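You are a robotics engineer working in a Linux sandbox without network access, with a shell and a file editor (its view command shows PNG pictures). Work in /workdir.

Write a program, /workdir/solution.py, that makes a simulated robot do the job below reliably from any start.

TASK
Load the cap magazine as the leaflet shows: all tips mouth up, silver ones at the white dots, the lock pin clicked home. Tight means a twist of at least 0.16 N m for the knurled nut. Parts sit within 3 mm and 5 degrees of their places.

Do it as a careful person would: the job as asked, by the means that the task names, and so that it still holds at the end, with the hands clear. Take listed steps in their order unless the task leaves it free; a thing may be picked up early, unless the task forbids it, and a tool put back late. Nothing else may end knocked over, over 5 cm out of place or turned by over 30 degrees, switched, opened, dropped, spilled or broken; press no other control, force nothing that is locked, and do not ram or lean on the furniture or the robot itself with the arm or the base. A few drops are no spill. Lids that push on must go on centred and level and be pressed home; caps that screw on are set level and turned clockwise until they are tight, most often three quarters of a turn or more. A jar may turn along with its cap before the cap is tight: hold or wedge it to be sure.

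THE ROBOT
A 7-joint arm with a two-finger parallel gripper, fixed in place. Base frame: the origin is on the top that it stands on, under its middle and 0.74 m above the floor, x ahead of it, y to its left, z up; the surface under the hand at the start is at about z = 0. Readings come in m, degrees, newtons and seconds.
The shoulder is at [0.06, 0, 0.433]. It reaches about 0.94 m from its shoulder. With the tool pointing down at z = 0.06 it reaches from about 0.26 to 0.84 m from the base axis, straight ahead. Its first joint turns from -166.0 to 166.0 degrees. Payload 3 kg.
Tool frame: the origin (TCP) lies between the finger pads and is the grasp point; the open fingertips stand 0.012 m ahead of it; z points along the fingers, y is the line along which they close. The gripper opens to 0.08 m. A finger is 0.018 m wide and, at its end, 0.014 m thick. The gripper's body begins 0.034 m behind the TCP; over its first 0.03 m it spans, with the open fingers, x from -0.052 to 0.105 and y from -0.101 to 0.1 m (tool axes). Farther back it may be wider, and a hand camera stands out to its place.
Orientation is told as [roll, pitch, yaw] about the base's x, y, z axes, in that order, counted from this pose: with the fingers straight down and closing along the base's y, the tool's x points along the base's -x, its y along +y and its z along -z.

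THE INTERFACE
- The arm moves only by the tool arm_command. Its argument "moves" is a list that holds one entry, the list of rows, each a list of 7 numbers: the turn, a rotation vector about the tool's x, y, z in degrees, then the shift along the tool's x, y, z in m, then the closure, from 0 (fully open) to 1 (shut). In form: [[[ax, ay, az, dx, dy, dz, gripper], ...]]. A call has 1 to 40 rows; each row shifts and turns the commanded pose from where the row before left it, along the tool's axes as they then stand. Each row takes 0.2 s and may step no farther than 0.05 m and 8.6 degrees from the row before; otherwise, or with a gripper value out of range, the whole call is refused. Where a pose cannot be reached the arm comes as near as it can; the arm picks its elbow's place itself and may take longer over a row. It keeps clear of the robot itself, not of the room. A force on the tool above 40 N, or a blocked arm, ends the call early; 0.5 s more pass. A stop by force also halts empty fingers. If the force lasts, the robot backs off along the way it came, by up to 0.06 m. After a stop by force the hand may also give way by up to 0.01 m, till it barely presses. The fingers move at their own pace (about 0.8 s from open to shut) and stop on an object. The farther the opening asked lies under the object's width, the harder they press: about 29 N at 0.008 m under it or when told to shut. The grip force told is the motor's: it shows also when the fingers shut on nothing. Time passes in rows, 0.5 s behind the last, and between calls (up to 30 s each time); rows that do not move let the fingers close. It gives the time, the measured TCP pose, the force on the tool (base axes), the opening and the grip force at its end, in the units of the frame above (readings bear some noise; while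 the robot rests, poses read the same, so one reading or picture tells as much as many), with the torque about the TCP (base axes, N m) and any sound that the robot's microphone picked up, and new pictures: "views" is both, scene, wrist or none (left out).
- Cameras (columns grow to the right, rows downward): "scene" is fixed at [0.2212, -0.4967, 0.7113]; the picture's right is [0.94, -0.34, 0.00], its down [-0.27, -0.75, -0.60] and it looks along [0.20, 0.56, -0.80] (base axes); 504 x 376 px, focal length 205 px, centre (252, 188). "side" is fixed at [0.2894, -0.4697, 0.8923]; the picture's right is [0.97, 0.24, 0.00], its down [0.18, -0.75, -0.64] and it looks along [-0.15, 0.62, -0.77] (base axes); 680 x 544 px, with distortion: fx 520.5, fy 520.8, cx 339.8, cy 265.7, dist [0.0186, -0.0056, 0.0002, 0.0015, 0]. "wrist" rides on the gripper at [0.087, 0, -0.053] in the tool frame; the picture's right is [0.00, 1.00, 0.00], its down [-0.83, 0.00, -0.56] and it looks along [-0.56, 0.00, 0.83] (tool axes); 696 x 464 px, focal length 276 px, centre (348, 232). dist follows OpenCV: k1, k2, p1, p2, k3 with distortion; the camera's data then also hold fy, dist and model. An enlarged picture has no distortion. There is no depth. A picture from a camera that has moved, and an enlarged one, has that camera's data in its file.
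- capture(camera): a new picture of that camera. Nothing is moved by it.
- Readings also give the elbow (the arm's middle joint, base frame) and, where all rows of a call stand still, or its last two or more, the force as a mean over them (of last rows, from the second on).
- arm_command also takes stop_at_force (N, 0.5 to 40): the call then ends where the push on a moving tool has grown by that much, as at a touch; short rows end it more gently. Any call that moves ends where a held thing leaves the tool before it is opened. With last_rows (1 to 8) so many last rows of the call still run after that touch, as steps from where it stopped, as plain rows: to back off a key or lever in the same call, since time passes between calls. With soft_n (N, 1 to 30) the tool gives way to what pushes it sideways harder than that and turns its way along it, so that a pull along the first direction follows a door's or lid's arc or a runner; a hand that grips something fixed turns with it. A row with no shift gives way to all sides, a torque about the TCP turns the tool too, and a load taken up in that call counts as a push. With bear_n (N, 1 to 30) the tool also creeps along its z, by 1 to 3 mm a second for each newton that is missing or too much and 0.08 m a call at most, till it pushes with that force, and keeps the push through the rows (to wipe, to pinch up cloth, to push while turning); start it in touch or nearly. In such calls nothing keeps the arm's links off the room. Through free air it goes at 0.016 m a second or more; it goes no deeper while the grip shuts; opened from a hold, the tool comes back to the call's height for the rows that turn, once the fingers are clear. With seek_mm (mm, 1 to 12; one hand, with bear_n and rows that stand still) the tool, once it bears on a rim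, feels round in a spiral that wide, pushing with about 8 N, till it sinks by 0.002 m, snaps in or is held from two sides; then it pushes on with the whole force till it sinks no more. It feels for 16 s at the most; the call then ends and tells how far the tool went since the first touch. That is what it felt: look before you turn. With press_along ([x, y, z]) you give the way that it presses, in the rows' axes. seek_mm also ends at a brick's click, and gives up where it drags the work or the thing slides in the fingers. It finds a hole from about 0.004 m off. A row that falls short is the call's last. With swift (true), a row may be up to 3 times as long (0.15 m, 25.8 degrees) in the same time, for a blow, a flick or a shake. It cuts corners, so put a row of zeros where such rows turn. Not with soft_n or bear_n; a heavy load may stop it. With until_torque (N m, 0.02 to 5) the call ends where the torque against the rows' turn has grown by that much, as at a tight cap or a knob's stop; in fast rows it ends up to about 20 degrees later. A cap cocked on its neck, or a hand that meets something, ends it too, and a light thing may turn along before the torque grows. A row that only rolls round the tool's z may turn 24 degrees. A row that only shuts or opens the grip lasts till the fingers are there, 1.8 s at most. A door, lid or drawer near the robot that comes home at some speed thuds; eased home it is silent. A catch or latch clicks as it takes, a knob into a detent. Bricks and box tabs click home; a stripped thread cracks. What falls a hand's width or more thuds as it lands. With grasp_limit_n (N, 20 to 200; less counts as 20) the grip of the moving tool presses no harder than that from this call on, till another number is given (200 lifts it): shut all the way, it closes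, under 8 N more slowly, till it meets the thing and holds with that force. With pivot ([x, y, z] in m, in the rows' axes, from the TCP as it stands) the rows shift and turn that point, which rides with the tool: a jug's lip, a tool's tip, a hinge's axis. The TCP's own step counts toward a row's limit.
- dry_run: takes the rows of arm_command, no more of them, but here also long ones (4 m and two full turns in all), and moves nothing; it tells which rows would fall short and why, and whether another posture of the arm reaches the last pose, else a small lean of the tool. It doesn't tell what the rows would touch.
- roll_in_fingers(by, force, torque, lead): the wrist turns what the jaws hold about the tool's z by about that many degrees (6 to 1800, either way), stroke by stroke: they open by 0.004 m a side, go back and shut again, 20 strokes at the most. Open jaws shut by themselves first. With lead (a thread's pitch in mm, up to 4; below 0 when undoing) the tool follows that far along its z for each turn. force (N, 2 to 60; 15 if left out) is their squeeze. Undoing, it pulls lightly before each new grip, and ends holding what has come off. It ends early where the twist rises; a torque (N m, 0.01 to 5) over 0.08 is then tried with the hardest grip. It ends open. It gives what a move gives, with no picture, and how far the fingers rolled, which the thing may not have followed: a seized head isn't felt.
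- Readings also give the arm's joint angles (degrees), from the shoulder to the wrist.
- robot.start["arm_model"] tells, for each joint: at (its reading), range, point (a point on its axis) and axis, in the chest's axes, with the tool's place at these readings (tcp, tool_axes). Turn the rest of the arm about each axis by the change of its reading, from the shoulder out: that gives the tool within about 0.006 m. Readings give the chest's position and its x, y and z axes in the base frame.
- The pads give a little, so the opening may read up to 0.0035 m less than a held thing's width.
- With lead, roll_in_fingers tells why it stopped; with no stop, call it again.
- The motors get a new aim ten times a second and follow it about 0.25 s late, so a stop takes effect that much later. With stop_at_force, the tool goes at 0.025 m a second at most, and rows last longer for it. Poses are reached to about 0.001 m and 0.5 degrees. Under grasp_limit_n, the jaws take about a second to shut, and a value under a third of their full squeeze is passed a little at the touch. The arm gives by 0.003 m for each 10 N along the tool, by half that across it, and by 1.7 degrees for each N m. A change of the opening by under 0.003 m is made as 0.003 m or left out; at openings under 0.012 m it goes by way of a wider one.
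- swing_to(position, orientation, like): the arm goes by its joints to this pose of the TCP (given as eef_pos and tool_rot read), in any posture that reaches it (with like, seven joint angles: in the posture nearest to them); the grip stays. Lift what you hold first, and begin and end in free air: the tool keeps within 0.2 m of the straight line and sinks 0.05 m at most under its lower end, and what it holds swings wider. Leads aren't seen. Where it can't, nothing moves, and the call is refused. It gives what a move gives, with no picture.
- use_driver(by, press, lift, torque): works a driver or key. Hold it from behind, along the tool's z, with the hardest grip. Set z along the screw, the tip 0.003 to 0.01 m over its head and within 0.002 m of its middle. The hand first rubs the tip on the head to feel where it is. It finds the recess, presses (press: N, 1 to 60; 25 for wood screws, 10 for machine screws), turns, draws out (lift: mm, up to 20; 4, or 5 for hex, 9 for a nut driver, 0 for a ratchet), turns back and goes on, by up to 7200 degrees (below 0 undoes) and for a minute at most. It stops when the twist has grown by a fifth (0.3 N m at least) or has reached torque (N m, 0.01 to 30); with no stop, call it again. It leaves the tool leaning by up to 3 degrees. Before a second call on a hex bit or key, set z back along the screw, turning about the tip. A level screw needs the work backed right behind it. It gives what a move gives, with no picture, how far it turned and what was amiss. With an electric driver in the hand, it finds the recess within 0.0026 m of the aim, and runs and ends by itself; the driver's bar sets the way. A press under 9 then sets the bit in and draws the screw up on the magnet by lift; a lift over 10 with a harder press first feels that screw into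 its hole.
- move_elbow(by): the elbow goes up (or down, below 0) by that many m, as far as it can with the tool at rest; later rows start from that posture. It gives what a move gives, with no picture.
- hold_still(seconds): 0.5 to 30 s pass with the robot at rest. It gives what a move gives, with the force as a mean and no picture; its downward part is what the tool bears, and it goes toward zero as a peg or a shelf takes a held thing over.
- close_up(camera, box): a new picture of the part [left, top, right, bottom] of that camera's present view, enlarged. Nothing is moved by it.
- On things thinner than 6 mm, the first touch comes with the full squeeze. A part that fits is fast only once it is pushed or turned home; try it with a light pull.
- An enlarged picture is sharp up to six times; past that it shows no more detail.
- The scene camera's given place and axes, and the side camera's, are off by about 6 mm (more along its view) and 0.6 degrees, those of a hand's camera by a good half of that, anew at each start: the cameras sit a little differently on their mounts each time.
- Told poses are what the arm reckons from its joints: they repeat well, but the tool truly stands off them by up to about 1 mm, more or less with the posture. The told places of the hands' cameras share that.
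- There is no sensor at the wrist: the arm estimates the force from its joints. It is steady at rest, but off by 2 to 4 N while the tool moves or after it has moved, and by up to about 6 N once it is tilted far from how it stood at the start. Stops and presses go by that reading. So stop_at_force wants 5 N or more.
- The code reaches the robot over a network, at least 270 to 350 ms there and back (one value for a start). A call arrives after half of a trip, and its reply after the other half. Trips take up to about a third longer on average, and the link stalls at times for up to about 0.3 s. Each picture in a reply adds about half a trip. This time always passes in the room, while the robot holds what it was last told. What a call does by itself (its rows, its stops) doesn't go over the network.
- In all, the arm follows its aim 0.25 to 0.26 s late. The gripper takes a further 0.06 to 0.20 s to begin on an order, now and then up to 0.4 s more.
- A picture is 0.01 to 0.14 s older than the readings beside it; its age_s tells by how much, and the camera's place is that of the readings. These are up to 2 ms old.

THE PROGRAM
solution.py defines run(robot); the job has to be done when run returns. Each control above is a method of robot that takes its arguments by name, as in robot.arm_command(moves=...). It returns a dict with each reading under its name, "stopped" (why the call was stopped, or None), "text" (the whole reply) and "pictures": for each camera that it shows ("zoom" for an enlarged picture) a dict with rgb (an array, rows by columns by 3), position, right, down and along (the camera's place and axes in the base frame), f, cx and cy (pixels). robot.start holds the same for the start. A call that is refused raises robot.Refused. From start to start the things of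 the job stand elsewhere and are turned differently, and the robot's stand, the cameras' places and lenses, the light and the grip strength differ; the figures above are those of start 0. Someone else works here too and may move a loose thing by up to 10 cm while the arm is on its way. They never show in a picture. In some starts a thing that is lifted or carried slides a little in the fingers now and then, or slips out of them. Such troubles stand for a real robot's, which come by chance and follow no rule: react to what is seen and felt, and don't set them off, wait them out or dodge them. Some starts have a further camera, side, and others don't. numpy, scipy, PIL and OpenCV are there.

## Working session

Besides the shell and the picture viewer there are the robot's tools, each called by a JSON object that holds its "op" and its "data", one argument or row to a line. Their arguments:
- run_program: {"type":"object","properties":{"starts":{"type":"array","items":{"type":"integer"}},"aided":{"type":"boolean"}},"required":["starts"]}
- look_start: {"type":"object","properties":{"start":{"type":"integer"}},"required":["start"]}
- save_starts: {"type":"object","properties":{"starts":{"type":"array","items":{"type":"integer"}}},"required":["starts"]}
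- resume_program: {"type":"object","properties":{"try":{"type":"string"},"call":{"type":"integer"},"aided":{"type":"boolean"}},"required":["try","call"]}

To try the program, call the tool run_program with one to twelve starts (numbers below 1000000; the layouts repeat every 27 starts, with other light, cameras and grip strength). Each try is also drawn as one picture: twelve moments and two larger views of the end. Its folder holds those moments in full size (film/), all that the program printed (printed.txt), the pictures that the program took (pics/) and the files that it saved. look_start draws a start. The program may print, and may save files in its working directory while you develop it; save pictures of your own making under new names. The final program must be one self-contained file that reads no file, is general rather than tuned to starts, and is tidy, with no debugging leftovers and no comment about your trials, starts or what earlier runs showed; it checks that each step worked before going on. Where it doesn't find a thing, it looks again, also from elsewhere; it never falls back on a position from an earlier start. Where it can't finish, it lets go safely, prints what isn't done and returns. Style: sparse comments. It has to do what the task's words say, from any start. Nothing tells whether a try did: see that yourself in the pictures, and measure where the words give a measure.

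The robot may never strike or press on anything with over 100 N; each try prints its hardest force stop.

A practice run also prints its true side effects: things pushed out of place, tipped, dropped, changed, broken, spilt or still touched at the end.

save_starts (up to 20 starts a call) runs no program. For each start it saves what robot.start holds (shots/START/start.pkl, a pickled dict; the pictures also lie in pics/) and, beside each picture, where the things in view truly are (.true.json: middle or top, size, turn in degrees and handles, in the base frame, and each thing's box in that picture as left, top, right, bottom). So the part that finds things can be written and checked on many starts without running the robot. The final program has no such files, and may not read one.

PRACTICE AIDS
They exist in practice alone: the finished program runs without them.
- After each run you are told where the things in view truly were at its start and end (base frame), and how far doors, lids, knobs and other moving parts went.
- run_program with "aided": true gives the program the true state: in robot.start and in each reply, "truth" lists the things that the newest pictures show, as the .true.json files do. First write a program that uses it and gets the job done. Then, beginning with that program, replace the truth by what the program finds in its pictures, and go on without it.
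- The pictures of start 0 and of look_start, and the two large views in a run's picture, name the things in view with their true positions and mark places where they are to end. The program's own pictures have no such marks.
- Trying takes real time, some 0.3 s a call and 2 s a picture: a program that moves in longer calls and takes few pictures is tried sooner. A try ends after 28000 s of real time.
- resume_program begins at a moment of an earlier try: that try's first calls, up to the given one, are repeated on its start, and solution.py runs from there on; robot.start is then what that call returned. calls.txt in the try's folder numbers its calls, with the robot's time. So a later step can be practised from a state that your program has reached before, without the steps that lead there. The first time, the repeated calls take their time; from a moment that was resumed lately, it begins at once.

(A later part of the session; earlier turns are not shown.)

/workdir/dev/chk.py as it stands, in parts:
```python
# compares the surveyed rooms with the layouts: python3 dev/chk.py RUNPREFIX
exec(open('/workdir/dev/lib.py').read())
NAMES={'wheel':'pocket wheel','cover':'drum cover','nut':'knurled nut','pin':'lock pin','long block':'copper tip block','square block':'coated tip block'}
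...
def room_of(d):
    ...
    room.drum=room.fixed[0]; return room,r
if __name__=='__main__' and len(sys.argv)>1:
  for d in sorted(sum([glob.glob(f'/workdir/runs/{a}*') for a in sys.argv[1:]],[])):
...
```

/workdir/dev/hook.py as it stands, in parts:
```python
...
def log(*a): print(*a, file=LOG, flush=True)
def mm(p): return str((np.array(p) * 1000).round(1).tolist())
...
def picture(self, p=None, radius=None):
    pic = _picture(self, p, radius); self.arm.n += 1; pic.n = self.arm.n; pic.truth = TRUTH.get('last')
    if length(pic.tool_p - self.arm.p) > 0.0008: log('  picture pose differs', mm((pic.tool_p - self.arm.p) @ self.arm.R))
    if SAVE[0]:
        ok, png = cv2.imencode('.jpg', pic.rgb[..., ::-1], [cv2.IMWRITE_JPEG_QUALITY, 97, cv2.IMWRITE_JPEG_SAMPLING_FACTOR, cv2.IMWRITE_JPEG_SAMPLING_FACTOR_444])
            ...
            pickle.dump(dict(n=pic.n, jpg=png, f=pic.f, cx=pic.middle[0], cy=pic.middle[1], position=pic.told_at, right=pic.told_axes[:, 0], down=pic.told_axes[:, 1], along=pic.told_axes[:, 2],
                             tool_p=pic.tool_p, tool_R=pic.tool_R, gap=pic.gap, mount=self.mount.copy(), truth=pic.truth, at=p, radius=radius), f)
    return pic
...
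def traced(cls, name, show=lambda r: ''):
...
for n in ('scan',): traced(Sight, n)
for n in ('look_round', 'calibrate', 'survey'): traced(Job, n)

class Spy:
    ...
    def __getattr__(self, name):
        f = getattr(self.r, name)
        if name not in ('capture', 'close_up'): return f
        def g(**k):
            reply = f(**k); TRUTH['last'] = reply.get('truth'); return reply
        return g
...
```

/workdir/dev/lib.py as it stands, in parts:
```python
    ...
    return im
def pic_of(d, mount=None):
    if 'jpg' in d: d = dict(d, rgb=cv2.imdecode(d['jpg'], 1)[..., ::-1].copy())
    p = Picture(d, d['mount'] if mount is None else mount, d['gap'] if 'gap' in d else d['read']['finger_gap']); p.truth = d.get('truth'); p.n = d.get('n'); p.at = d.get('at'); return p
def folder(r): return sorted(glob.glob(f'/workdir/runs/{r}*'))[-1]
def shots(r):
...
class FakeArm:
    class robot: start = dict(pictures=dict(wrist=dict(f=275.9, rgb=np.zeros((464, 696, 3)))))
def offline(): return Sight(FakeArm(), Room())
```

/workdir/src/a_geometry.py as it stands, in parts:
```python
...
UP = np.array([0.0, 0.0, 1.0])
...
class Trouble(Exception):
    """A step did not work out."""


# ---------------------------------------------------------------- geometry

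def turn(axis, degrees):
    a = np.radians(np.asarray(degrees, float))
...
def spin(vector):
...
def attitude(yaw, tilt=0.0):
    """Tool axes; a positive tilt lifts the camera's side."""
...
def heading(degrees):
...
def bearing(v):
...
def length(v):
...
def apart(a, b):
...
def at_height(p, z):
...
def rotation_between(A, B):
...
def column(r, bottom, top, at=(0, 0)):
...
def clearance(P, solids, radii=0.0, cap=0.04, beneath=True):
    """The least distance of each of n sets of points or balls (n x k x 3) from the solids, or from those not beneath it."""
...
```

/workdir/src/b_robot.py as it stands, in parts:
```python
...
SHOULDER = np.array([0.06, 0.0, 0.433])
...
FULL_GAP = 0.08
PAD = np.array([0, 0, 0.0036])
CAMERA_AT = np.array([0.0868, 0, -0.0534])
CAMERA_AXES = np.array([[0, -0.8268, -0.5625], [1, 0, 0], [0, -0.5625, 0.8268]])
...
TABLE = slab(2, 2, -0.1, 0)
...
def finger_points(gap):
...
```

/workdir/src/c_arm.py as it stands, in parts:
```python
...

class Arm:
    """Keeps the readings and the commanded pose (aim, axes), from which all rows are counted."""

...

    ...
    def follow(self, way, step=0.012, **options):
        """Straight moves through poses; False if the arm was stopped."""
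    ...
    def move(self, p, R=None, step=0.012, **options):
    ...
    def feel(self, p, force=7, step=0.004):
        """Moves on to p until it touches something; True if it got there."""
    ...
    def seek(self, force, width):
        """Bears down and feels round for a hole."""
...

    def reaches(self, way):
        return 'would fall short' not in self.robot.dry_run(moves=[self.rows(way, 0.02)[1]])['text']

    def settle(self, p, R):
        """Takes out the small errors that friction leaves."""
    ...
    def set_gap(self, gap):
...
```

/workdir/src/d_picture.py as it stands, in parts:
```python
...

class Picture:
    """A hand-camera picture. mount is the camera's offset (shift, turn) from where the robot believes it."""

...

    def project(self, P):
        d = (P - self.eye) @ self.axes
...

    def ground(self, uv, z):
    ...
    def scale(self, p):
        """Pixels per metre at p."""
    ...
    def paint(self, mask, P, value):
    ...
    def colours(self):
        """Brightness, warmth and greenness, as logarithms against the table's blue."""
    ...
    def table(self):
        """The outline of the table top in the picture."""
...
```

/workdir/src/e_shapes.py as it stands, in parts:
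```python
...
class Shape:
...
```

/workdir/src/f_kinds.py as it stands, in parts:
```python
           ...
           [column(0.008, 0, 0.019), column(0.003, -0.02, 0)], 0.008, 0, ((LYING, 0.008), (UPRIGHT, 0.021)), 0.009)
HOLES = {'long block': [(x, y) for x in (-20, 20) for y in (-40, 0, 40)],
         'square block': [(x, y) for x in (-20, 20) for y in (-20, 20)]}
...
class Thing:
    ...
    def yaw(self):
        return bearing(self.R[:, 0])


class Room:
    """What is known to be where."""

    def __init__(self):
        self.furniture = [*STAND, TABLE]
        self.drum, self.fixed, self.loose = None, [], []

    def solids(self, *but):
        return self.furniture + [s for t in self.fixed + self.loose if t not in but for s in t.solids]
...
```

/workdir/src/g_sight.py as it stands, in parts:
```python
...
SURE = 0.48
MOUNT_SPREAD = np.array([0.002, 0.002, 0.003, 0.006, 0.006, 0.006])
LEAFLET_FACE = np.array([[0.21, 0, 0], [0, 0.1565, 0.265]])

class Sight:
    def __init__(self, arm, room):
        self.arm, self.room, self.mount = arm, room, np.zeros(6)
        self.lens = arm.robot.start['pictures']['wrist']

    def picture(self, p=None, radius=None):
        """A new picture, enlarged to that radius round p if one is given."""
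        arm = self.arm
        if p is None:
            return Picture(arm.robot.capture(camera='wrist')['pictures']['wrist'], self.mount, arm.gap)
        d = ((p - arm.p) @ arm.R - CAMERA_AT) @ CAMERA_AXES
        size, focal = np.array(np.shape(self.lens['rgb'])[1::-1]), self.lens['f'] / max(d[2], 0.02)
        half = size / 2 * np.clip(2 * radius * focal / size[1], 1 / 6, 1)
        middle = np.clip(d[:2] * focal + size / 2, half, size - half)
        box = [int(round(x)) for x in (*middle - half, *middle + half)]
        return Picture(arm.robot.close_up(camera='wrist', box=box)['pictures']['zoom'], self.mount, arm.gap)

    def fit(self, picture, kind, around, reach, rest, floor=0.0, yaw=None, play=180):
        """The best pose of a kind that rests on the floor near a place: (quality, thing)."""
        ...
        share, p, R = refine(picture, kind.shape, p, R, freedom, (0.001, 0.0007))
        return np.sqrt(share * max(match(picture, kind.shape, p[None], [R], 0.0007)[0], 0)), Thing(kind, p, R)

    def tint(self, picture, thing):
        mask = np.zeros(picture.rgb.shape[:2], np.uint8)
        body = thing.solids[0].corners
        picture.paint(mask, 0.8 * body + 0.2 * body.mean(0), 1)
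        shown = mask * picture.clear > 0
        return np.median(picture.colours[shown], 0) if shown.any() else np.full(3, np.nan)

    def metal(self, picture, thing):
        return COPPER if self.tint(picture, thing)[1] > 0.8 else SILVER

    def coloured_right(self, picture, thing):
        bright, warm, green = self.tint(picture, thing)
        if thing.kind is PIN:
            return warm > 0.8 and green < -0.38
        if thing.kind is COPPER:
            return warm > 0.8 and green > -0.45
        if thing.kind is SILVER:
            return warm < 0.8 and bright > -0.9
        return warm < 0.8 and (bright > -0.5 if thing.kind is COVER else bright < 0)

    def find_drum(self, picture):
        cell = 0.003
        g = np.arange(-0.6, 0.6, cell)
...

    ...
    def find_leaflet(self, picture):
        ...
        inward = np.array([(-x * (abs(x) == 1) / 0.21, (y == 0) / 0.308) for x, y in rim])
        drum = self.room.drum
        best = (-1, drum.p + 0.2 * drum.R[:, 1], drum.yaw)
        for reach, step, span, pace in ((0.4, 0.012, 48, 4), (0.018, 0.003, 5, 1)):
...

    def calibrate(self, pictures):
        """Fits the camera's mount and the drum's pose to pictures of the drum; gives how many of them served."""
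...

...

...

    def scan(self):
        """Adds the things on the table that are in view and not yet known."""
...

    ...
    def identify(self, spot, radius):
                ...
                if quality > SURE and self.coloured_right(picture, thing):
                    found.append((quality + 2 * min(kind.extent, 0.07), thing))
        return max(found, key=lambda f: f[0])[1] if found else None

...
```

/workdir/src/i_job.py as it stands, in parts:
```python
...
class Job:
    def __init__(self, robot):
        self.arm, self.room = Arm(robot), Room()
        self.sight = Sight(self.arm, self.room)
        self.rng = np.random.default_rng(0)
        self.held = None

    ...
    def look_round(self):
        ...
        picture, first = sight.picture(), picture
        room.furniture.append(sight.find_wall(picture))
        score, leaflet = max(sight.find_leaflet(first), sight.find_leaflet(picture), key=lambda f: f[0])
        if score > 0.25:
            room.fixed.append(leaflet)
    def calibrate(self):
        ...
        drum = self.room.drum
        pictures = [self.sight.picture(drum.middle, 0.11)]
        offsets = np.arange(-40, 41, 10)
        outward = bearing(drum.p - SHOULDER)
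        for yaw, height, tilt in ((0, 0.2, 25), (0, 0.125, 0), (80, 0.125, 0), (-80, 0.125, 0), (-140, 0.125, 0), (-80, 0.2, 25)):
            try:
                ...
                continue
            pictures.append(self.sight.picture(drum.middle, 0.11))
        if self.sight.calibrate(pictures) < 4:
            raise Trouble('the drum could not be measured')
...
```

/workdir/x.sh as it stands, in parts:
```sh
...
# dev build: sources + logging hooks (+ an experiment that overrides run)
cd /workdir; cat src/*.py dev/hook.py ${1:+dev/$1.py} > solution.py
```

View /workdir/tmp/a.png

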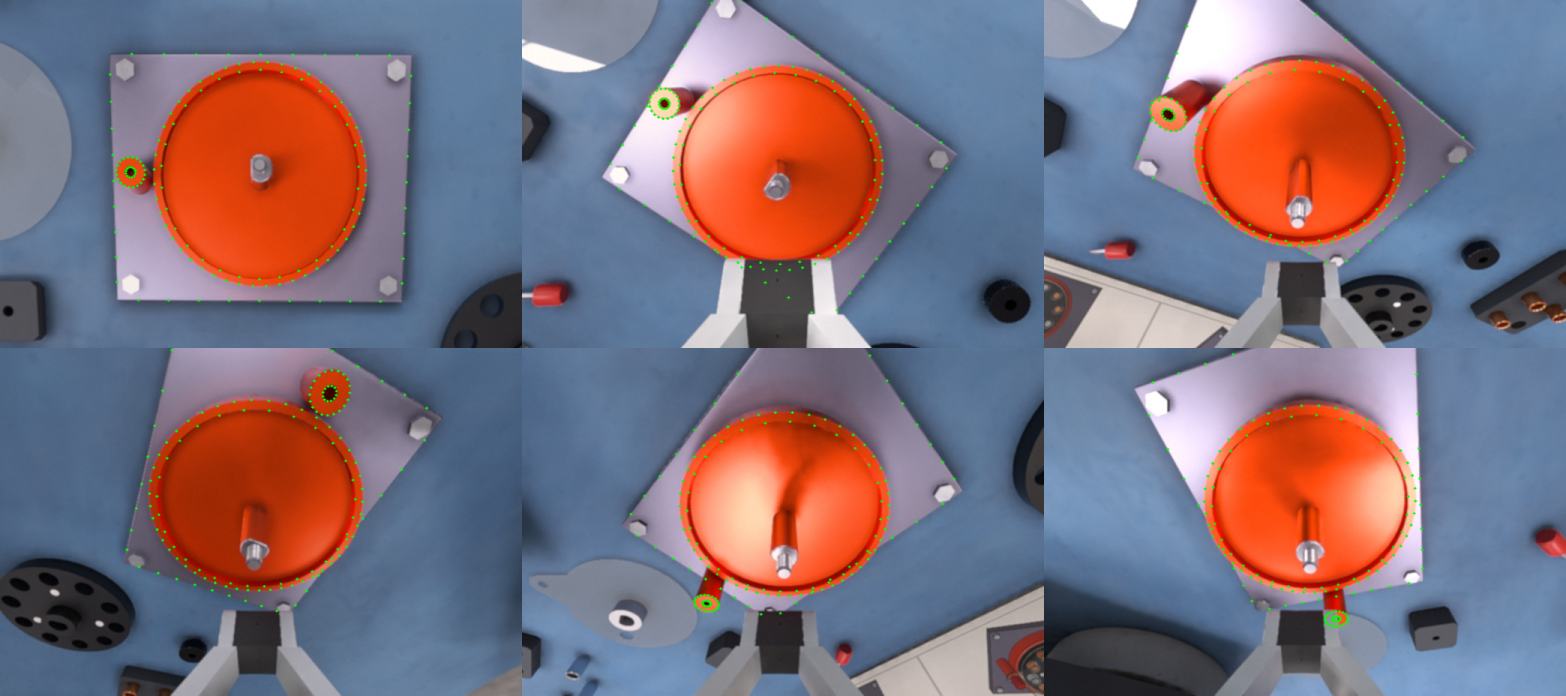

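```bash
cd /workdir && python3 - <<'E'
s=open('src/d_picture.py').read()
a=s.index('class Picture:'); b=s.index('    def project(')
s=s[:a]+'''class Camera:
    """The hand camera: where the robot believes it (at, axes, in the tool's axes), and its offset from there."""

    def __init__(self, first):
        self.f, self.size = first['f'], np.array(np.shape(first['rgb'])[1::-1])
        self.at, self.axes, self.offset = CAMERA_AT, CAMERA_AXES, np.zeros(6)


class Picture:
    def __init__(self, data, camera, gap):
        self.rgb, self.camera, self.gap = np.asarray(data['rgb']), camera, gap
        self.size = np.array(self.rgb.shape[1::-1])
        self.f, self.middle = data['f'], np.array([data['cx'], data['cy']], float)
        u, _, v = np.linalg.svd(np.stack([data['right'], data['down'], data['along']], 1).astype(float))
        self.told_at, self.told_axes = np.array(data['position'], float), u @ v
        self.tool_R = self.told_axes @ camera.axes.T
        self.tool_p = self.told_at - self.tool_R @ camera.at

    @property
    def eye(self):
        return self.told_at + self.told_axes @ self.camera.offset[:3]

    @property
    def axes(self):
        return self.told_axes @ spin(self.camera.offset[3:])

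'''+s[b:]
open('src/d_picture.py','w').write(s)

s=open('src/g_sight.py').read()
a=s.index('class Sight:'); b=s.index('    def fit(')
s=s[:a]+'''class Sight:
    def __init__(self, arm, room):
        self.arm, self.room, self.camera = arm, room, Camera(arm.robot.start['pictures']['wrist'])

    def picture(self, p=None, radius=None):
        """A new picture, enlarged to that radius round p if one is given."""
        arm, camera = self.arm, self.camera
        if p is None:
            return Picture(arm.robot.capture(camera='wrist')['pictures']['wrist'], camera, arm.gap)
        d = ((p - arm.p) @ arm.R - camera.at) @ camera.axes - camera.offset[:3]
        focal = camera.f / max(d[2], 0.02)
        half = camera.size / 2 * np.clip(2 * radius * focal / camera.size[1], 1 / 6, 1)
        middle = np.clip(d[:2] * focal + camera.size / 2, half, camera.size - half)
        box = [int(round(x)) for x in (*middle - half, *middle + half)]
        return Picture(arm.robot.close_up(camera='wrist', box=box)['pictures']['zoom'], camera, arm.gap)

'''+s[b:]
s=s.replace("MOUNT_SPREAD = np.array([0.002, 0.002, 0.003, 0.006, 0.006, 0.006])","OFFSET_SPREAD = np.array([0.004, 0.004, 0.006, 0.006, 0.006, 0.006])")
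a=s.index('    def calibrate('); b=s.index('    def scan(')
s=s[:a]+'''    def calibrate(self, views):
        """Fits the camera's offset and the drum's pose to views (picture, tool p, tool R); gives how many served."""
        drum, camera = self.room.drum, self.camera
        camera.at = np.mean([(picture.told_at - p) @ R for picture, p, R in views], 0)
        camera.axes = Rotation.from_matrix([R.T @ picture.told_axes for picture, _, R in views]).mean().as_matrix()
        marks = np.vstack([0.066 * heading(np.arange(0, 360, 60)) + 0.032 * UP, [POST_AT, 0, 0.05]])

        def misses(x):
            camera.offset = x[:6] * OFFSET_SPREAD
            drum.p, drum.R = start + x[6:8] @ (0.03 * np.eye(3)[:2]), turn(2, yaw + 4 * x[8])
            return np.concatenate([(picture.project(drum.p + marks @ drum.R.T) - uv).ravel() / picture.scale(drum.p) / spread
                                   for picture, uv, spread in sightings] + [x])

        start, yaw, x = drum.p, drum.yaw, np.zeros(9)
        for search in (0.02, 0.004):
            sightings = []
            for picture, _, _ in views:
                p, R = max((match(picture, DRUM.shape, grid(drum.p + dz * UP, search, 0.002), [drum.R], 0.002)
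                            for dz in np.linspace(-0.6, 0.6, 7) * search), key=lambda found: found[0])[1:]
                share, p, R = refine(picture, DRUM.shape, p, R, ANY_WAY, (0.004, 0.003, 0.002, 0.001, 0.0007))
                if share > 0.55:
                    sightings.append((picture, picture.project(p + marks @ R.T), 0.0004 + 0.002 * length(picture.eye - p)))
            x = least_squares(misses, x, loss='soft_l1', f_scale=2).x
            misses(x)
        return len(sightings)

'''+s[b:]
a=s.index('    def tint('); b=s.index('    def find_drum(')
s=s[:a]+'''    def tint(self, picture, thing):
        """Its middling brightness, its warmth where it is warmest and its middling greenness."""
        mask = np.zeros(picture.rgb.shape[:2], np.uint8)
        body = thing.solids[0].corners
        picture.paint(mask, 0.8 * body + 0.2 * body.mean(0), 1)
        shown = mask * picture.clear > 0
        return np.diag(np.percentile(picture.colours[shown], (50, 75, 50), 0)) if shown.any() else np.full(3, np.nan)

    def metal(self, picture, thing):
        return COPPER if self.tint(picture, thing)[1] > 0.75 else SILVER

    def coloured_right(self, picture, thing):
        bright, warm, green = self.tint(picture, thing)
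        if thing.kind is PIN:
            return warm > 0.75 and green < -0.3
        if thing.kind is COPPER:
            return warm > 0.75 and green > -0.35
        if thing.kind is SILVER:
            return warm < 0.75 and bright > -0.9
        return warm < 0.75 and (bright > -0.4 if thing.kind is COVER else bright < 0)

'''+s[b:]
s=s.replace("found.append((quality + 2 * min(kind.extent, 0.07), thing))","found.append((quality + 2 * min(kind.extent, 0.07) + 0.1 * (rest is kind.rests[0]), thing))")
s=s.rstrip('\n')+'''

    def confirm(self, thing):
        """The thing as it is seen from close by, or None if it is not about there."""
        kind = thing.kind
        picture = self.picture(thing.middle, kind.extent + 0.016)
        rest = min(kind.rests, key=lambda rest: abs(rest[0][2, 2] - thing.R[2, 2]))
        yaw = bearing(thing.R[:, 2 if rest[0] is LYING else 0])
        quality, seen = self.fit(picture, kind, thing.middle, 0.008, rest, thing.p[2] - rest[1], yaw, 12)
        return seen if quality > SURE and self.coloured_right(picture, seen) else None

    def hold(self, held):
        """How a thing sits in the fingers now (in the tool's axes), or None if it can't be made out."""
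        kind, arm = held.kind, self.arm
        picture = self.picture(arm.p + arm.R @ held.middle, 1.3 * kind.extent + 0.012)
        expected = held.moved(picture.tool_p, picture.tool_R)
        x, y, z = picture.tool_R.T
        freedom = ANY_WAY if kind.period else np.array([[*0.002 * x, 0, 0, 0], [*0.002 * z, 0, 0, 0], [*0.0003 * y, 0, 0, 0],
                                                        [0, 0, 0, *0.03 * y]])
        pivot = (PAD - held.p) @ held.R
        turns = [spin(np.radians(pitch) * y) @ expected.R @ turn(2, yaw)
                 for pitch in np.arange(-10, 11) * (1.5 if kind.period else 4) for yaw in ((-6, -3, 0, 3, 6) if kind.period else (0,))]
        places = grid(picture.tool_p + picture.tool_R @ PAD, 0.011, 0.001, np.array([x, z]))
        found = []
        for bonus, (p, R) in ((0.04, (expected.p, expected.R)), (0, match(picture, kind.shape, places, turns, 0.0012, pivot)[1:])):
            share, p, R = refine(picture, kind.shape, p, R, freedom, (0.002, 0.0012, 0.0008, 0.0006))
            found.append((quality_of(picture, kind, share, p, R) + bonus, Thing(kind, p, R)))
        quality, seen = max(found, key=lambda f: f[0])
        return seen.seen_from(picture.tool_p, picture.tool_R) if quality > 0.4 else None


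'''
s=s.replace("        return np.sqrt(share * max(match(picture, kind.shape, p[None], [R], 0.0007)[0], 0)), Thing(kind, p, R)","        return quality_of(picture, kind, share, p, R), Thing(kind, p, R)")
s=s.replace('''class Sight:''','''def quality_of(picture, kind, share, p, R):
    return np.sqrt(share * max(match(picture, kind.shape, p[None], [R], 0.0007)[0], 0))


class Sight:''')
open('src/g_sight.py','w').write(s)

s=open('src/f_kinds.py').read()
s=s.replace('''        return bearing(self.R[:, 0])
''','''        return bearing(self.R[:, 0])

    def moved(self, p, R):
        return Thing(self.kind, p + R @ self.p, R @ self.R)

    def seen_from(self, p, R):
        return Thing(self.kind, (self.p - p) @ R, R.T @ self.R)
''')
s=s.replace("        self.drum, self.fixed, self.loose = None, [], []\n","        self.drum, self.fixed, self.loose = None, [], []\n        self.table = None\n")
open('src/f_kinds.py','w').write(s)

s=open('src/h_plan.py').read()
s=s.rstrip('\n')+'''


# Heights along a thing's axis: where the pads go when it stands and when it lies, and the top that lies under them.
GRIPS = {WHEEL: (0.02, 0, 0.0132), COVER: (0.012, 0, 0.004), NUT: (0.0142, 0, 0), SILVER: (0.0235, 0.019, 0),
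         COPPER: (0.0235, 0.019, 0), PIN: (0.0125, 0.0125, 0)}
WIDTHS = {WHEEL: 0.03, COVER: 0.03, NUT: 0.03, SILVER: 0.016, COPPER: 0.016, PIN: 0.016}


def finger_depth(R):
    """How far the fingers reach below the tool's origin."""
    return -(R[..., 2, :] @ finger_points(0.016).T).min(-1)


class Planner:
    def __init__(self, arm, room):
        self.arm, self.room, self.refused = arm, room, []

    def dislike(self, p, R):
        return sum(60.0 * ((length(p - at) < 0.03) & (rotation_between(R, axes) < 18)) for at, axes in self.refused)

    def grips(self, thing):
        kind, axis = thing.kind, thing.R[:, 2]
        standing, lying, deck = GRIPS[kind]
        floor = self.room.floor(thing.middle, thing.middle[2] + 0.004, thing)
        if abs(axis[2]) > 0.5:
            yaw, tilt = np.reshape(np.meshgrid(np.arange(0, 360, 10), (0, 12, -12, 24, -24, 35, -33, 46)), (2, -1))
            pad, floor, costs = thing.p + standing * axis, max(floor, thing.p[2] + deck), 1.2 * abs(tilt) + 10.0 * (tilt != 0)
        else:
            yaw, tilt = np.reshape(np.meshgrid(bearing(axis) + np.array([0, 180]), (0, 46, 41, 51, -30)), (2, -1))
            pad, costs = thing.p + lying * axis, 3.0 * np.minimum(abs(tilt), abs(tilt - 46))
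        R = attitude(yaw, tilt)
        p = pad - R @ PAD
        p[:, 2] = np.maximum(p[:, 2], floor + 0.0015 + finger_depth(R))
        load = np.vstack([s.corners for s in thing.solids])
        return approaches(self.room.solids(thing), self.arm.q, p, R, costs + self.dislike(p, R), WIDTHS[kind] + 0.014, 0.03, load)

    def tool_for(self, held, goal, spins):
        R = turn(2, spins) @ goal.R @ held.R.T
        p = goal.p - R @ held.p
        if held.kind.shape is TIP or goal.p[2] < 0.01:
            floor = self.room.floor(goal.middle, goal.middle[2] + 0.004)
            p[..., 2] = np.maximum(p[..., 2], floor + (0.003 if floor else 0.0012) + finger_depth(R))
        return p, R

    def puts(self, held, goal, near):
        spins = np.arange(0, 360, 10) if not held.kind.period and goal.R[2, 2] > 0.5 else np.zeros(1)
        p, R = self.tool_for(held, goal, spins)
        on_shaft = apart(goal.p, self.room.drum.p) < 0.01
        rise = STUD_TOP + 0.008 - goal.p[2] if on_shaft else 0.036
        load = np.vstack([s.corners for s in goal.solids])
        return approaches(self.room.solids(), near, p, R, self.dislike(p, R) + 0 * spins, WIDTHS[held.kind] + 0.008, rise, load)

    def transfer(self, thing, goal):
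        """The best grip with which a thing can be brought to its goal in one go."""
        best, known = (np.inf, None), {}
        for grip in self.grips(thing):
            if grip.cost > best[0] - 8:
                break
            held = thing.seen_from(grip.p, grip.R)
            key = tuple(held.R[:, 2 * (not thing.kind.period):].round(2).ravel())
            if key not in known:
                level = thing.kind is not NUT or abs(held.R[2, 2]) > 0.999
                known[key] = next(self.puts(held, goal, grip.posture), None) if level else None
            if known[key] and grip.cost + known[key].cost < best[0]:
                best = (grip.cost + known[key].cost, grip)
        return best[1]

    def free_spots(self, kind):
        """Free places on the table within easy reach, the nearest first."""
        spots = grid(at_height(self.room.drum.p, 0), 0.5, 0.025)
        inside = np.array([cv2.pointPolygonTest(self.room.table, (x, y), True) for x, y, _ in spots.tolist()])
        spots = spots[(inside > 0.1) & (abs(apart(spots, SHOULDER) - 0.5) < 0.2)]
        solids = [s for s in self.room.solids() if s is not TABLE]
        room = np.min([clearance((spots + z * UP)[:, None], solids, cap=0.2) for z in (0.003, 0.08)], 0) - kind.extent
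        cost = apart(spots, self.arm.p) + abs(apart(spots, SHOULDER) - 0.47) + 8 * np.maximum(0.1 - room, 0)
        chosen = []
        for k in np.argsort(cost):
            if room[k] > 0.02 and all(apart(spots[k], c) > 0.08 for c in chosen):
                chosen.append(spots[k])
        return chosen[:8]


'''
open('src/h_plan.py','w').write(s)

s=open('src/i_job.py').read()
s=s.replace("        self.sight = Sight(self.arm, self.room)\n","        self.sight, self.planner = Sight(self.arm, self.room), Planner(self.arm, self.room)\n")
s=s.replace("        pictures = [self.sight.picture(drum.middle, 0.11)]\n","        views = [(self.sight.picture(drum.middle, 0.11), arm.p, arm.R)]\n")
s=s.replace("            pictures.append(self.sight.picture(drum.middle, 0.11))\n        if self.sight.calibrate(pictures) < 4:","            views.append((self.sight.picture(drum.middle, 0.11), arm.p, arm.R))\n        if self.sight.calibrate(views) < 4:")
s=s.replace("        drum = self.room.drum\n        views","        arm, drum = self.arm, self.room.drum\n        views")
s=s.replace("((0, 0.2, 25), (0, 0.125, 0), (80, 0.125, 0), (-80, 0.125, 0), (-140, 0.125, 0), (-80, 0.2, 25))","((0, 0.2, 15), (0, 0.125, 0), (80, 0.125, 0), (-140, 0.125, 0), (-70, 0.125, 0), (-70, 0.2, 15))")
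s=s.replace("        room.furniture.append(sight.find_wall(picture))\n","        room.furniture.append(sight.find_wall(picture))\n        room.table = cv2.convexHull(picture.ground(picture.table.astype(float), 0.0)[:, :2].astype(np.float32))\n")
s=s.rstrip('\n')+'''

    # ------------------------------------------------------------ handling

    def come_above(self, approach):
        arm = self.arm
        self.travel(approach.posture)
        way = [(p, approach.R) for p in (approach.hover, approach.above, approach.p)]
        if not arm.reaches(way):
            self.planner.refused.append((approach.p, approach.R))
            raise Again('the arm does not reach that pose')
        if not arm.follow(way[:2], stop_at_force=10) and not arm.feel(approach.above, 10):
            arm.move(approach.hover)
            raise Trouble('the hand met something')

    def leave(self, approach):
        self.arm.follow([(at_height(self.arm.aim, approach.above[2]), self.arm.axes), (approach.hover, self.arm.axes)])

    def take(self, thing, grip):
        arm, width = self.arm, WIDTHS[thing.kind]
        arm.set_gap(width + 0.014)
        self.come_above(grip)
        try:
            seen = self.sight.confirm(thing)
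            if not seen:
                raise Trouble(f'the {thing.kind.name} is no longer where it was')
            twist = seen.R @ thing.R.T if thing.kind.period or abs(thing.R[2, 2]) < 0.5 else np.eye(3)
            p, R = seen.p + twist @ (grip.p - thing.p), twist @ grip.R
            thing.p, thing.R = seen.p, seen.R
            if length(p - grip.p) > 0.004 or rotation_between(R, grip.R) > 5:
                raise Again(f'the {thing.kind.name} has shifted')
            arm.move(at_height(p, p[2] + 0.024), R)
            if not arm.feel(p) and arm.p[2] > p[2] + 0.003:
                raise Trouble(f'the fingers met something beside the {thing.kind.name}')
            arm.set_gap(0)
            arm.rest()
            if not width - 0.004 < arm.gap < width + 0.002:
                arm.set_gap(width + 0.014)
                raise Trouble(f'the {thing.kind.name} was not gripped well')
            self.room.loose.remove(thing)
            self.held = thing.seen_from(arm.p, arm.R)
            self.held.p[1] -= self.held.middle[1]
        finally:
            self.leave(grip)
        self.check_hold()

    def check_hold(self):
        arm, held = self.arm, self.held
        arm.rest()
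        if arm.gap < WIDTHS[held.kind] - 0.005:
            self.held = None
            raise Trouble(f'the {held.kind.name} slipped out of the fingers')
        self.held = self.sight.hold(held) or held

    def let_go(self, goal, approach):
        self.arm.set_gap(WIDTHS[goal.kind] + 0.008)
        self.held = None
        self.arm.move(at_height(self.arm.aim, approach.above[2]))

    def line_up(self, goal, approach, height):
        """Brings what is held over its goal, the way it sits in the fingers now; gives the tool's place at the goal."""
        self.check_hold()
        spins = np.zeros(1) if goal.kind.period or goal.R[2, 2] < 0.5 else np.arange(0, 360, 0.5)
        p, R = self.planner.tool_for(self.held, goal, spins)
        k = rotation_between(R, approach.R).argmin()
        if rotation_between(R[k], approach.R) > 8 or length(p[k] - approach.p) > 0.008:
            raise Again(f'the {goal.kind.name} has slid in the fingers')
        self.arm.settle(p[k] + height * UP, R[k])
        return self.arm.aim - height * UP

    def set_down(self, goal=None):
        """Puts what is held on a free part of the table, if possible so that it can be brought to the goal from there."""
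        held, planner = self.held, self.planner
        options = ((Thing(held.kind, spot + height * UP, turn(2, yaw) @ axes))
                   for axes, height in held.kind.rests[:1 if held.kind is PIN else 2] for spot in planner.free_spots(held.kind)
                   for yaw in (range(0, 360, 20) if held.kind.period or axes is LYING else (0,)))
        best = (np.inf, None, None)
        for thing in options:
            put = next(planner.puts(held, thing, self.arm.q), None)
            if put and put.cost < best[0]:
                onward = planner.transfer(thing, goal) if goal else put
                best = min(best, (put.cost + (onward.cost if onward else 300), thing, put), key=lambda b: b[0])
                if best[0] < 60:
                    break
        _, thing, put = best
        if not put:
            raise Trouble(f'no place to put the {held.kind.name} down')
        self.come_above(put)
        try:
            self.arm.feel(self.line_up(thing, put, 0.02))
            self.let_go(thing, put)
            self.room.loose.append(thing)
        finally:
            self.leave(put)

    def fetch(self, goal):
        """Takes a thing of the goal's kind; gives the approach to the goal, or None if it had to be put down again."""
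        planner = self.planner
        if not self.held:
            graspable = [(next(planner.grips(t), None), t) for t in self.room.all(goal.kind)]
            graspable = sorted((g for g in graspable if g[0]), key=lambda g: g[0].cost + 100 * (g[1].R[2, 2] < 0.5))
            if not graspable:
                raise Trouble(f'no {goal.kind.name} can be taken')
            grip, thing = graspable[0]
            self.take(thing, planner.transfer(thing, goal) or grip)
        level = goal.kind is not NUT or (self.held.R[2, 2] < -0.998 and length(self.held.p[:2]) < 0.002)
        put = next(planner.puts(self.held, goal, self.arm.q), None) if level else None
        if not put:
            self.set_down(goal)
            raise Again(f'the {goal.kind.name} needs another grip')
        return put

    def sink(self, p, force, width, slack):
        """Lowers what is held to p, feeling round for the way in if it catches; True if it got within slack of p."""
        arm = self.arm
        arm.feel(p)
        if arm.p[2] > p[2] + slack and arm.gap > 0.005:
            arm.seek(force, width)
            arm.feel(at_height(arm.aim, p[2]))
        return arm.p[2] < p[2] + slack

    # ------------------------------------------------------------ the steps

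    def seat(self, goal, put):
        """The wheel or the cover onto the shaft, or a tip into its pocket."""
        p = self.line_up(goal, put, put.above[2] - put.p[2] - 0.004)
        if not self.sink(p, 10, 4, 0.003):
            raise Again(f'the {goal.kind.name} does not go in')
        self.let_go(goal, put)
        return self.sight.seated(goal)

    def screw_on(self, goal, put):
        arm = self.arm
        p = self.line_up(goal, put, put.above[2] - put.p[2] - 0.004)
        if not self.sink(p + 0.006 * UP, 8, 3, 0.004):
            raise Again('the nut does not go onto the stud')
        self.held = None
        tight = False
        for _ in range(7):
            arm.roll(1800, 0.35)
            tight = 'torque asked' in arm.text
            if arm.stopped:
                break
        self.let_go(goal, put)
        return self.sight.seated(goal) if tight else None

    def push_pin(self, goal, put):
        arm = self.arm
        p = self.line_up(goal, put, 0.026)
        if not self.sink(p + 0.008 * UP, 12, 3, 0.003):
            raise Again('the pin does not go into the post')
        clicked = False
        for force in (20, 28):
            arm.move(at_height(arm.aim, p[2] - 0.006), step=0.002, stop_at_force=force)
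            clicked = clicked or 'snap' in arm.text or 'click' in arm.text
            if clicked:
                break
        arm.move(at_height(arm.aim, arm.p[2] + 0.001))
        self.let_go(goal, put)
        return self.sight.seated(goal) if clicked else None

    def install(self, goal):
        step = {NUT: self.screw_on, PIN: self.push_pin}.get(goal.kind, self.seat)
        put = self.fetch(goal)
        self.come_above(put)
        try:
            seen = step(goal, put)
        finally:
            self.leave(put)
        if not seen:
            raise Trouble(f'the {goal.kind.name} is not seen in its place')
        self.room.fixed.append(seen)

    def goals(self):
        drum = self.room.drum
        pockets = [(SILVER, a) for a in DOTTED] + [(COPPER, a) for a in POCKETS if a not in DOTTED]
        places = [(WHEEL, WHEEL_SEAT * UP), *[(kind, POCKET_RING * heading(a) + WHEEL_SEAT * UP) for kind, a in pockets],
                  (COVER, COVER_SEAT * UP), (NUT, NUT_SEAT * UP), (PIN, np.array([POST_AT, 0, PIN_SEAT]))]
        return [Thing(kind, p, UPRIGHT).moved(drum.p, drum.R) for kind, p in places]

    def to_do(self):
        return [g for g in self.goals() if not any(t.kind is g.kind and length(t.p - g.p) < 0.008 for t in self.room.fixed)]

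    def work(self):
        self.look_round()
        self.calibrate()
        self.survey()
        setbacks = 0
        while self.to_do():
            try:
                self.install(self.to_do()[0])
            except Trouble as trouble:
                setbacks += 1
                if setbacks > 6:
                    raise
                if not isinstance(trouble, Again):
                    if self.held:
                        self.set_down()
                    self.survey()


def run(robot):
    job = Job(robot)
    try:
        job.work()
    except Trouble as trouble:
        print('Stopped:', trouble)
    job.arm.move(job.arm.aim + 0.08 * UP)
'''
open('src/i_job.py','w').write(s)

s=open('src/a_geometry.py').read()
s=s.replace('''    """A step did not work out."""
''','''    """A step did not work out."""


class Again(Trouble):
    """A step has to be planned anew; nothing has been lost from sight."""
''')
open('src/a_geometry.py','w').write(s)
s=open('src/c_arm.py').read()
s=s.replace('''    def reaches(''','''    def roll(self, degrees, torque):
        """Turns what is between the fingers along a thread, stroke by stroke; ends open."""
        self.take(self.robot.roll_in_fingers(by=degrees, force=20, torque=torque, lead=np.copysign(THREAD_PITCH, degrees).item()))
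        self.aim, self.axes, self.closure = self.p, self.R, float(np.clip(1 - self.gap / FULL_GAP, 0, 1))

    def reaches(''')
s=s.replace("class Arm:","THREAD_PITCH = 1.25\n\n\nclass Arm:")
open('src/c_arm.py','w').write(s)

s=open('src/g_sight.py').read()
s=s.replace('''    def hold(self''','''    def seated(self, goal):
        """The thing that is seen at its goal in the magazine, or None."""
        picture = self.picture(goal.middle, goal.kind.extent + 0.016)
        if goal.kind.shape is TIP:
            seen = self.tip_at(picture, goal.p)
            return seen if seen and seen.kind is goal.kind else None
        kind = SUNK_PIN if goal.kind is PIN else goal.kind
        _, seen = self.fit(picture, kind, goal.middle, 0.003, (UPRIGHT, 0), goal.p[2], goal.yaw, 5)
        share, p, R = refine(picture, kind.shape, seen.p, seen.R, LEVEL if kind.period else ANY_WAY[:3], (0.0015, 0.001, 0.0007))
        good = quality_of(picture, kind, share, p, R) > 0.35 and length(p - goal.p) < 0.003
        return Thing(goal.kind, at_height(seen.p, goal.p[2]), seen.R) if good else None

    def hold(self''')
open('src/g_sight.py','w').write(s)
s=open('src/f_kinds.py').read()
s=s.replace('''HOLES = {''','''SUNK_PIN = Kind('pin', Shape(ring(8, 0, 20, face=-1), ring(6.4, 19, 14), profile=[((8, 1), (8, 16.5), 8), ((8, 17), (6.4, 19), 1)]),
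                [column(0.008, 0, 0.019)], 0.008, 0, middle=0.009)
HOLES = {''')
open('src/f_kinds.py','w').write(s)

s=open('dev/hook.py').read()
s=s.replace("mount=self.mount.copy()","camera=dict(self.camera.__dict__)").replace("tool_p=pic.tool_p, tool_R=pic.tool_R, ","arm_p=self.arm.p, arm_R=self.arm.R, ")
s=s.replace("    if length(pic.tool_p - self.arm.p) > 0.0008: log('  picture pose differs', mm((pic.tool_p - self.arm.p) @ self.arm.R))\n","")
s=s.replace("for n in ('look_round', 'calibrate', 'survey'): traced(Job, n)","""for n in ('look_round', 'calibrate', 'install', 'take', 'set_down', 'let_go'): traced(Job, n)
traced(Job, 'sink', lambda r: str(r))
traced(Sight, 'seated', lambda t: mm(t.p) + f' yaw{t.yaw:.1f}' if t else 'NOT SEEN')
_survey = Job.survey
def survey(job):
    first = not job.room.loose; log(f'survey[{job.arm.n}] real{time.time() - T0:.0f}'); _survey(job)
    log('  missing', [k.name for k in job.room.missing()], 'loose', len(job.room.loose), 'offset', (job.sight.camera.offset * [1000, 1000, 1000, 57.3, 57.3, 57.3]).round(2), 'at', mm(job.sight.camera.at))
    if first and len(job.room.fixed) < 3: pickle.dump(dict(wall=job.room.furniture[-1].__dict__, table=job.room.table, things=[(t.kind.name, t.p, t.R) for t in job.room.fixed + job.room.loose], mount=job.sight.camera.offset), open('room.pkl', 'wb'))
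Job.survey = survey
_hold = Sight.hold
def hold(self, held):
    seen = _hold(self, held)
    log(f'  hold[{self.arm.n}] {held.kind.name}', 'NOT MADE OUT' if not seen else f'moved {mm(seen.middle - held.middle)} turned {np.degrees(Rotation.from_matrix(seen.R @ held.R.T).as_rotvec()).round(1)} now {mm(seen.middle)} q{QUAL[-2]:.2f}/{QUAL[-1]:.2f}', 'gap', round(self.arm.gap * 1000, 1))
    return seen
Sight.hold = hold
QUAL = []; _quality = quality_of
def quality_of(*a): QUAL.append(_quality(*a)); return QUAL[-1]
_come = Job.come_above
def come_above(job, a):
    log(f'  come[{job.arm.n}] to', mm(a.p), f'yaw{bearing(a.R[:, 1]) - 90:.0f} tilt{np.degrees(np.arcsin(a.R[2, 0])):.0f} cost{a.cost:.0f} way', mm(a.hover - a.above), 'q', a.posture.round())
    try: return _come(job, a)
    finally:
        if abs(job.arm.q - a.posture).max() > 15: log('  posture is', job.arm.q)
Job.come_above = come_above
_swing = Arm.swing
def swing(arm, q, splits=2):
    if splits < 2: log('  swing split', splits)
    return _swing(arm, q, splits)
Arm.swing = swing""")
s=s.replace("""        if name not in ('capture', 'close_up'): return f
        def g(**k):
            reply = f(**k); TRUTH['last'] = reply.get('truth'); return reply""","""        if name not in ('capture', 'close_up', 'swing_to'): return f
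        def g(**k):
            try: reply = f(**k)
            except self.r.Refused as e: log('  REFUSED', name, str(e)[:150]); raise
            TRUTH['last'] = reply.get('truth'); return reply""")
s+='''
_run = run
def run(robot):
    try: _run(robot)
    finally: log('END real', round(time.time() - T0))
'''
open('dev/hook.py','w').write(s)
s=open('dev/lib.py').read()
a=s.index('def pic_of'); b=s.index('def folder')
s=s[:a]+'''def pic_of(d, camera=None):
    if 'jpg' in d: d = dict(d, rgb=cv2.imdecode(d['jpg'], 1)[..., ::-1].copy())
    if camera is None:
        camera = Camera(d)
        if 'camera' in d: camera.__dict__.update(d['camera'])
        elif 'mount' in d: camera.offset = d['mount']
    p = Picture(d, camera, d['gap']); p.truth = d.get('truth'); p.n = d.get('n'); p.at = d.get('at'); return p
'''+s[b:]
open('dev/lib.py','w').write(s)
E
cat > tmp/t1.py <<'E'
exec(open('dev/chk.py').read().split("if __name__")[0])
for r in ('025_start25','025_start23','025_start5','025_start15'):
    S=shots(r); room,rr=room_of(folder(r)); s=offline(); s.room.drum=room.drum
    pics=[pic_of(S[n],s.camera) for n in S if S[n]['radius']==0.11]
    t=time.time(); print(s.calibrate([(p,p.tool_p,p.tool_R) for p in pics]),round(time.time()-t,1),s.camera.offset*[1000,1000,1000,57.3,57.3,57.3],room.drum.p,room.drum.yaw)
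    print([ ((refine(p,DRUM.shape,room.drum.p,room.drum.R,LEVEL,(.002,.001,.0007))[1]-room.drum.p)*1000).round(1).tolist() for p in pics])
    # planner
    room.table=np.array([[0,-1],[1,-1],[1,1],[0,1]],np.float32)
    job=Job.__new__(Job); job.room=room; arm=FakeArm(); arm.q=np.array([20,0,0,120,0,60,20.]); arm.p=room.drum.p; pl=Planner(arm,room)
    for g in job.goals():
        t0=time.time()
        c=[(next(pl.grips(t),None),t) for t in room.all(g.kind)]
        if not c: print('none of',g.kind.name); continue
        grip,t=min(c,key=lambda c:c[0].cost if c[0] else 999); tr=pl.transfer(t,g)
        f=lambda a: f'yaw{bearing(a.R[:,1])-90:.0f} tilt{np.degrees(np.arcsin(a.R[2,0])):.0f} c{a.cost:.0f}' if a else 'NONE'
        room.loose.remove(t)
        print('  ',g.kind.name,t.p.round(3),f(tr or grip),'->',f(next(pl.puts(t.seen_from(tr.p,tr.R),g,tr.posture),None)) if tr else 'NO DIRECT',round(time.time()-t0,1)); room.fixed.append(g)
E
python3 tmp/t1.py
```

```text
7 1.1 [ 1.2812  1.2854 -6.7372 -0.2677 -0.2181 -0.0861] [ 0.3356 -0.0526  0.    ] -134.86299410550578
[[-0.1, 0.1, -0.2], [-0.1, -0.1, -0.1], [0.0, -0.1, -0.1], [-0.1, 0.2, -0.3], [0.2, 0.1, 0.1], [0.0, 0.2, 0.1], [0.2, -0.1, -0.0]]
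   wheel [0.554 0.    0.   ] yaw-20 tilt0 c13 -> yaw-22 tilt0 c44 3.2
   silver tip [ 0.035 -0.351  0.   ] yaw-110 tilt0 c16 -> yaw65 tilt0 c24 4.2
   silver tip [ 0.09  -0.312  0.   ] yaw-110 tilt0 c21 -> yaw-35 tilt0 c18 4.1
   silver tip [ 0.1   -0.257  0.   ] yaw-210 tilt0 c27 -> yaw-115 tilt0 c28 3.3
   silver tip [ 0.008 -0.207  0.004] yaw-250 tilt0 c28 -> yaw-205 tilt0 c24 1.1
   copper tip [0.563 0.185 0.004] yaw10 tilt0 c13 -> yaw-225 tilt0 c32 3.2
   copper tip [0.537 0.155 0.004] yaw-10 tilt0 c13 -> yaw45 tilt0 c45 3.7
   copper tip [0.567 0.129 0.004] yaw-10 tilt0 c13 -> yaw-255 tilt0 c32 3.1
   copper tip [0.507 0.181 0.004] yaw0 tilt0 c13 -> yaw-165 tilt0 c48 3.7
   copper tip [0.69 0.19 0.  ] yaw10 tilt0 c13 -> yaw-155 tilt0 c36 2.9
   copper tip [0.353 0.273 0.   ] yaw30 tilt0 c13 -> yaw-65 tilt0 c52 3.0
   cover [ 0.187 -0.168  0.   ] yaw0 tilt12 c51 -> yaw69 tilt12 c18 1.6
   nut [0.469 0.096 0.   ] yaw0 tilt0 c13 -> yaw-105 tilt0 c21 2.8
   pin [ 0.403 -0.243  0.008] NONE -> NO DIRECT 0.0
7 0.9 [-0.6016  7.6282 -2.4201  0.2838 -0.0629 -0.1075] [0.5004 0.2754 0.    ] -0.09446507648062072
[[0.0, -0.1, -0.3], [0.2, 0.0, -0.1], [0.1, 0.0, 0.0], [-0.1, -0.2, -0.2], [0.1, 0.2, 0.2], [-0.1, -0.1, -0.2], [0.2, -0.1, -0.2]]
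   wheel [0.407 0.084 0.   ] yaw0 tilt0 c14 -> yaw-37 tilt0 c31 1.5
   silver tip [0.771 0.268 0.   ] yaw-10 tilt0 c16 -> yaw-0 tilt0 c13 1.7
   silver tip [0.844 0.234 0.   ] yaw20 tilt-24 c56 -> yaw-10 tilt-24 c19 1.7
   silver tip [0.806 0.346 0.004] yaw40 tilt-24 c61 -> yaw30 tilt-24 c30 1.6
   silver tip [0.811 0.385 0.004] yaw40 tilt-33 c95 -> yaw80 tilt-33 c20 1.2
   copper tip [0.17  0.413 0.004] yaw50 tilt0 c14 -> yaw90 tilt0 c23 3.0
   copper tip [0.131 0.404 0.004] yaw70 tilt0 c14 -> yaw-0 tilt0 c39 3.6
   copper tip [0.142 0.365 0.004] yaw50 tilt0 c14 -> yaw60 tilt0 c23 2.8
   copper tip [0.294 0.033 0.   ] yaw-130 tilt0 c27 -> yaw-30 tilt0 c40 3.9
   copper tip [0.21  0.102 0.   ] yaw-170 tilt-12 c50 -> yaw-190 tilt-12 c20 1.2
   copper tip [0.152 0.247 0.   ] yaw80 tilt35 c66 -> yaw50 tilt35 c30 1.1
   cover [0.605 0.115 0.   ] yaw-10 tilt0 c13 -> yaw44 tilt0 c11 1.2
   nut [0.53  0.432 0.   ] yaw-240 tilt0 c18 -> yaw-260 tilt0 c11 1.3
   pin [0.455 0.424 0.008] yaw-43 tilt46 c47 -> NO DIRECT 0.2
7 0.9 [ 2.3347  3.2902  1.5959  0.2199 -0.3487 -0.0393] [0.2745 0.2991 0.    ] -89.8757130164481
[[-0.1, 0.0, -0.2], [-0.1, 0.3, -0.2], [-0.0, -0.2, -0.1], [-0.0, 0.1, -0.0], [-0.0, -0.0, -0.4], [0.2, -0.1, 0.1], [0.2, -0.3, -0.3]]
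   wheel [0.289 0.48  0.   ] yaw30 tilt0 c13 -> yaw87 tilt0 c31 1.7
   silver tip [0.423 0.533 0.   ] yaw30 tilt0 c13 -> yaw80 tilt0 c16 2.5
   silver tip [0.427 0.602 0.   ] yaw40 tilt0 c14 -> yaw30 tilt0 c13 2.2
   silver tip [ 0.421 -0.004  0.   ] yaw0 tilt0 c14 -> yaw-250 tilt0 c21 1.9
   silver tip [ 0.364 -0.042  0.   ] yaw-30 tilt0 c20 -> yaw20 tilt0 c15 2.5
   copper tip [0.26  0.599 0.004] yaw50 tilt0 c14 -> yaw0 tilt0 c21 1.9
   copper tip [0.14  0.565 0.   ] yaw60 tilt0 c14 -> yaw-270 tilt0 c39 2.6
   copper tip [0.489 0.574 0.   ] yaw50 tilt0 c14 -> yaw-210 tilt0 c25 1.2
   copper tip [0.074 0.605 0.   ] yaw70 tilt0 c14 -> yaw60 tilt0 c36 2.1
none of copper tip
none of copper tip
   cover [0.25  0.109 0.   ] yaw-140 tilt0 c28 -> yaw-70 tilt0 c17 1.3
   nut [0.382 0.314 0.   ] yaw-20 tilt0 c30 -> yaw-10 tilt0 c11 1.6
   pin [0.36  0.068 0.008] NONE -> NO DIRECT 0.0
7 0.9 [ 2.5465 -1.2489  0.4783  0.3843 -0.2165 -0.0969] [0.2749 0.3    0.    ] -89.93342473429578
[[-0.2, 0.1, -0.4], [0.2, 0.4, -0.3], [-0.1, -0.1, 0.1], [0.0, 0.1, -0.2], [-0.0, -0.1, -0.0], [0.0, -0.0, -0.2], [0.0, -0.1, -0.2]]
   wheel [0.095 0.412 0.   ] yaw60 tilt0 c14 -> yaw-173 tilt0 c36 2.2
   silver tip [0.383 0.553 0.   ] yaw50 tilt0 c13 -> yaw80 tilt0 c15 2.1
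   silver tip [0.428 0.069 0.   ] yaw-20 tilt0 c14 -> yaw30 tilt0 c12 1.8
   silver tip [ 0.393 -0.076  0.   ] yaw-20 tilt0 c14 -> yaw-250 tilt0 c22 1.8
   silver tip [0.368 0.02  0.008] yaw-60 tilt46 c31 -> yaw-50 tilt-44 c24 0.8
   copper tip [0.26 0.57 0.  ] yaw40 tilt0 c14 -> yaw0 tilt0 c21 2.2
   copper tip [0.346 0.642 0.004] yaw50 tilt0 c14 -> yaw-270 tilt0 c40 2.4
   copper tip [0.339 0.682 0.004] yaw40 tilt0 c14 -> yaw-30 tilt0 c25 1.8
   copper tip [0.28  0.632 0.   ] yaw10 tilt0 c36 -> yaw60 tilt0 c37 1.0
   copper tip [0.382 0.734 0.008] NONE -> NO DIRECT 0.0
none of copper tip
   cover [0.25 0.11 0.  ] yaw-140 tilt0 c28 -> yaw-70 tilt0 c17 1.3
   nut [0.453 0.14  0.   ] yaw40 tilt0 c25 -> yaw80 tilt0 c11 1.3
   pin [0.381 0.063 0.008] yaw-36 tilt46 c30 -> yaw-190 tilt-44 c21 0.9
```

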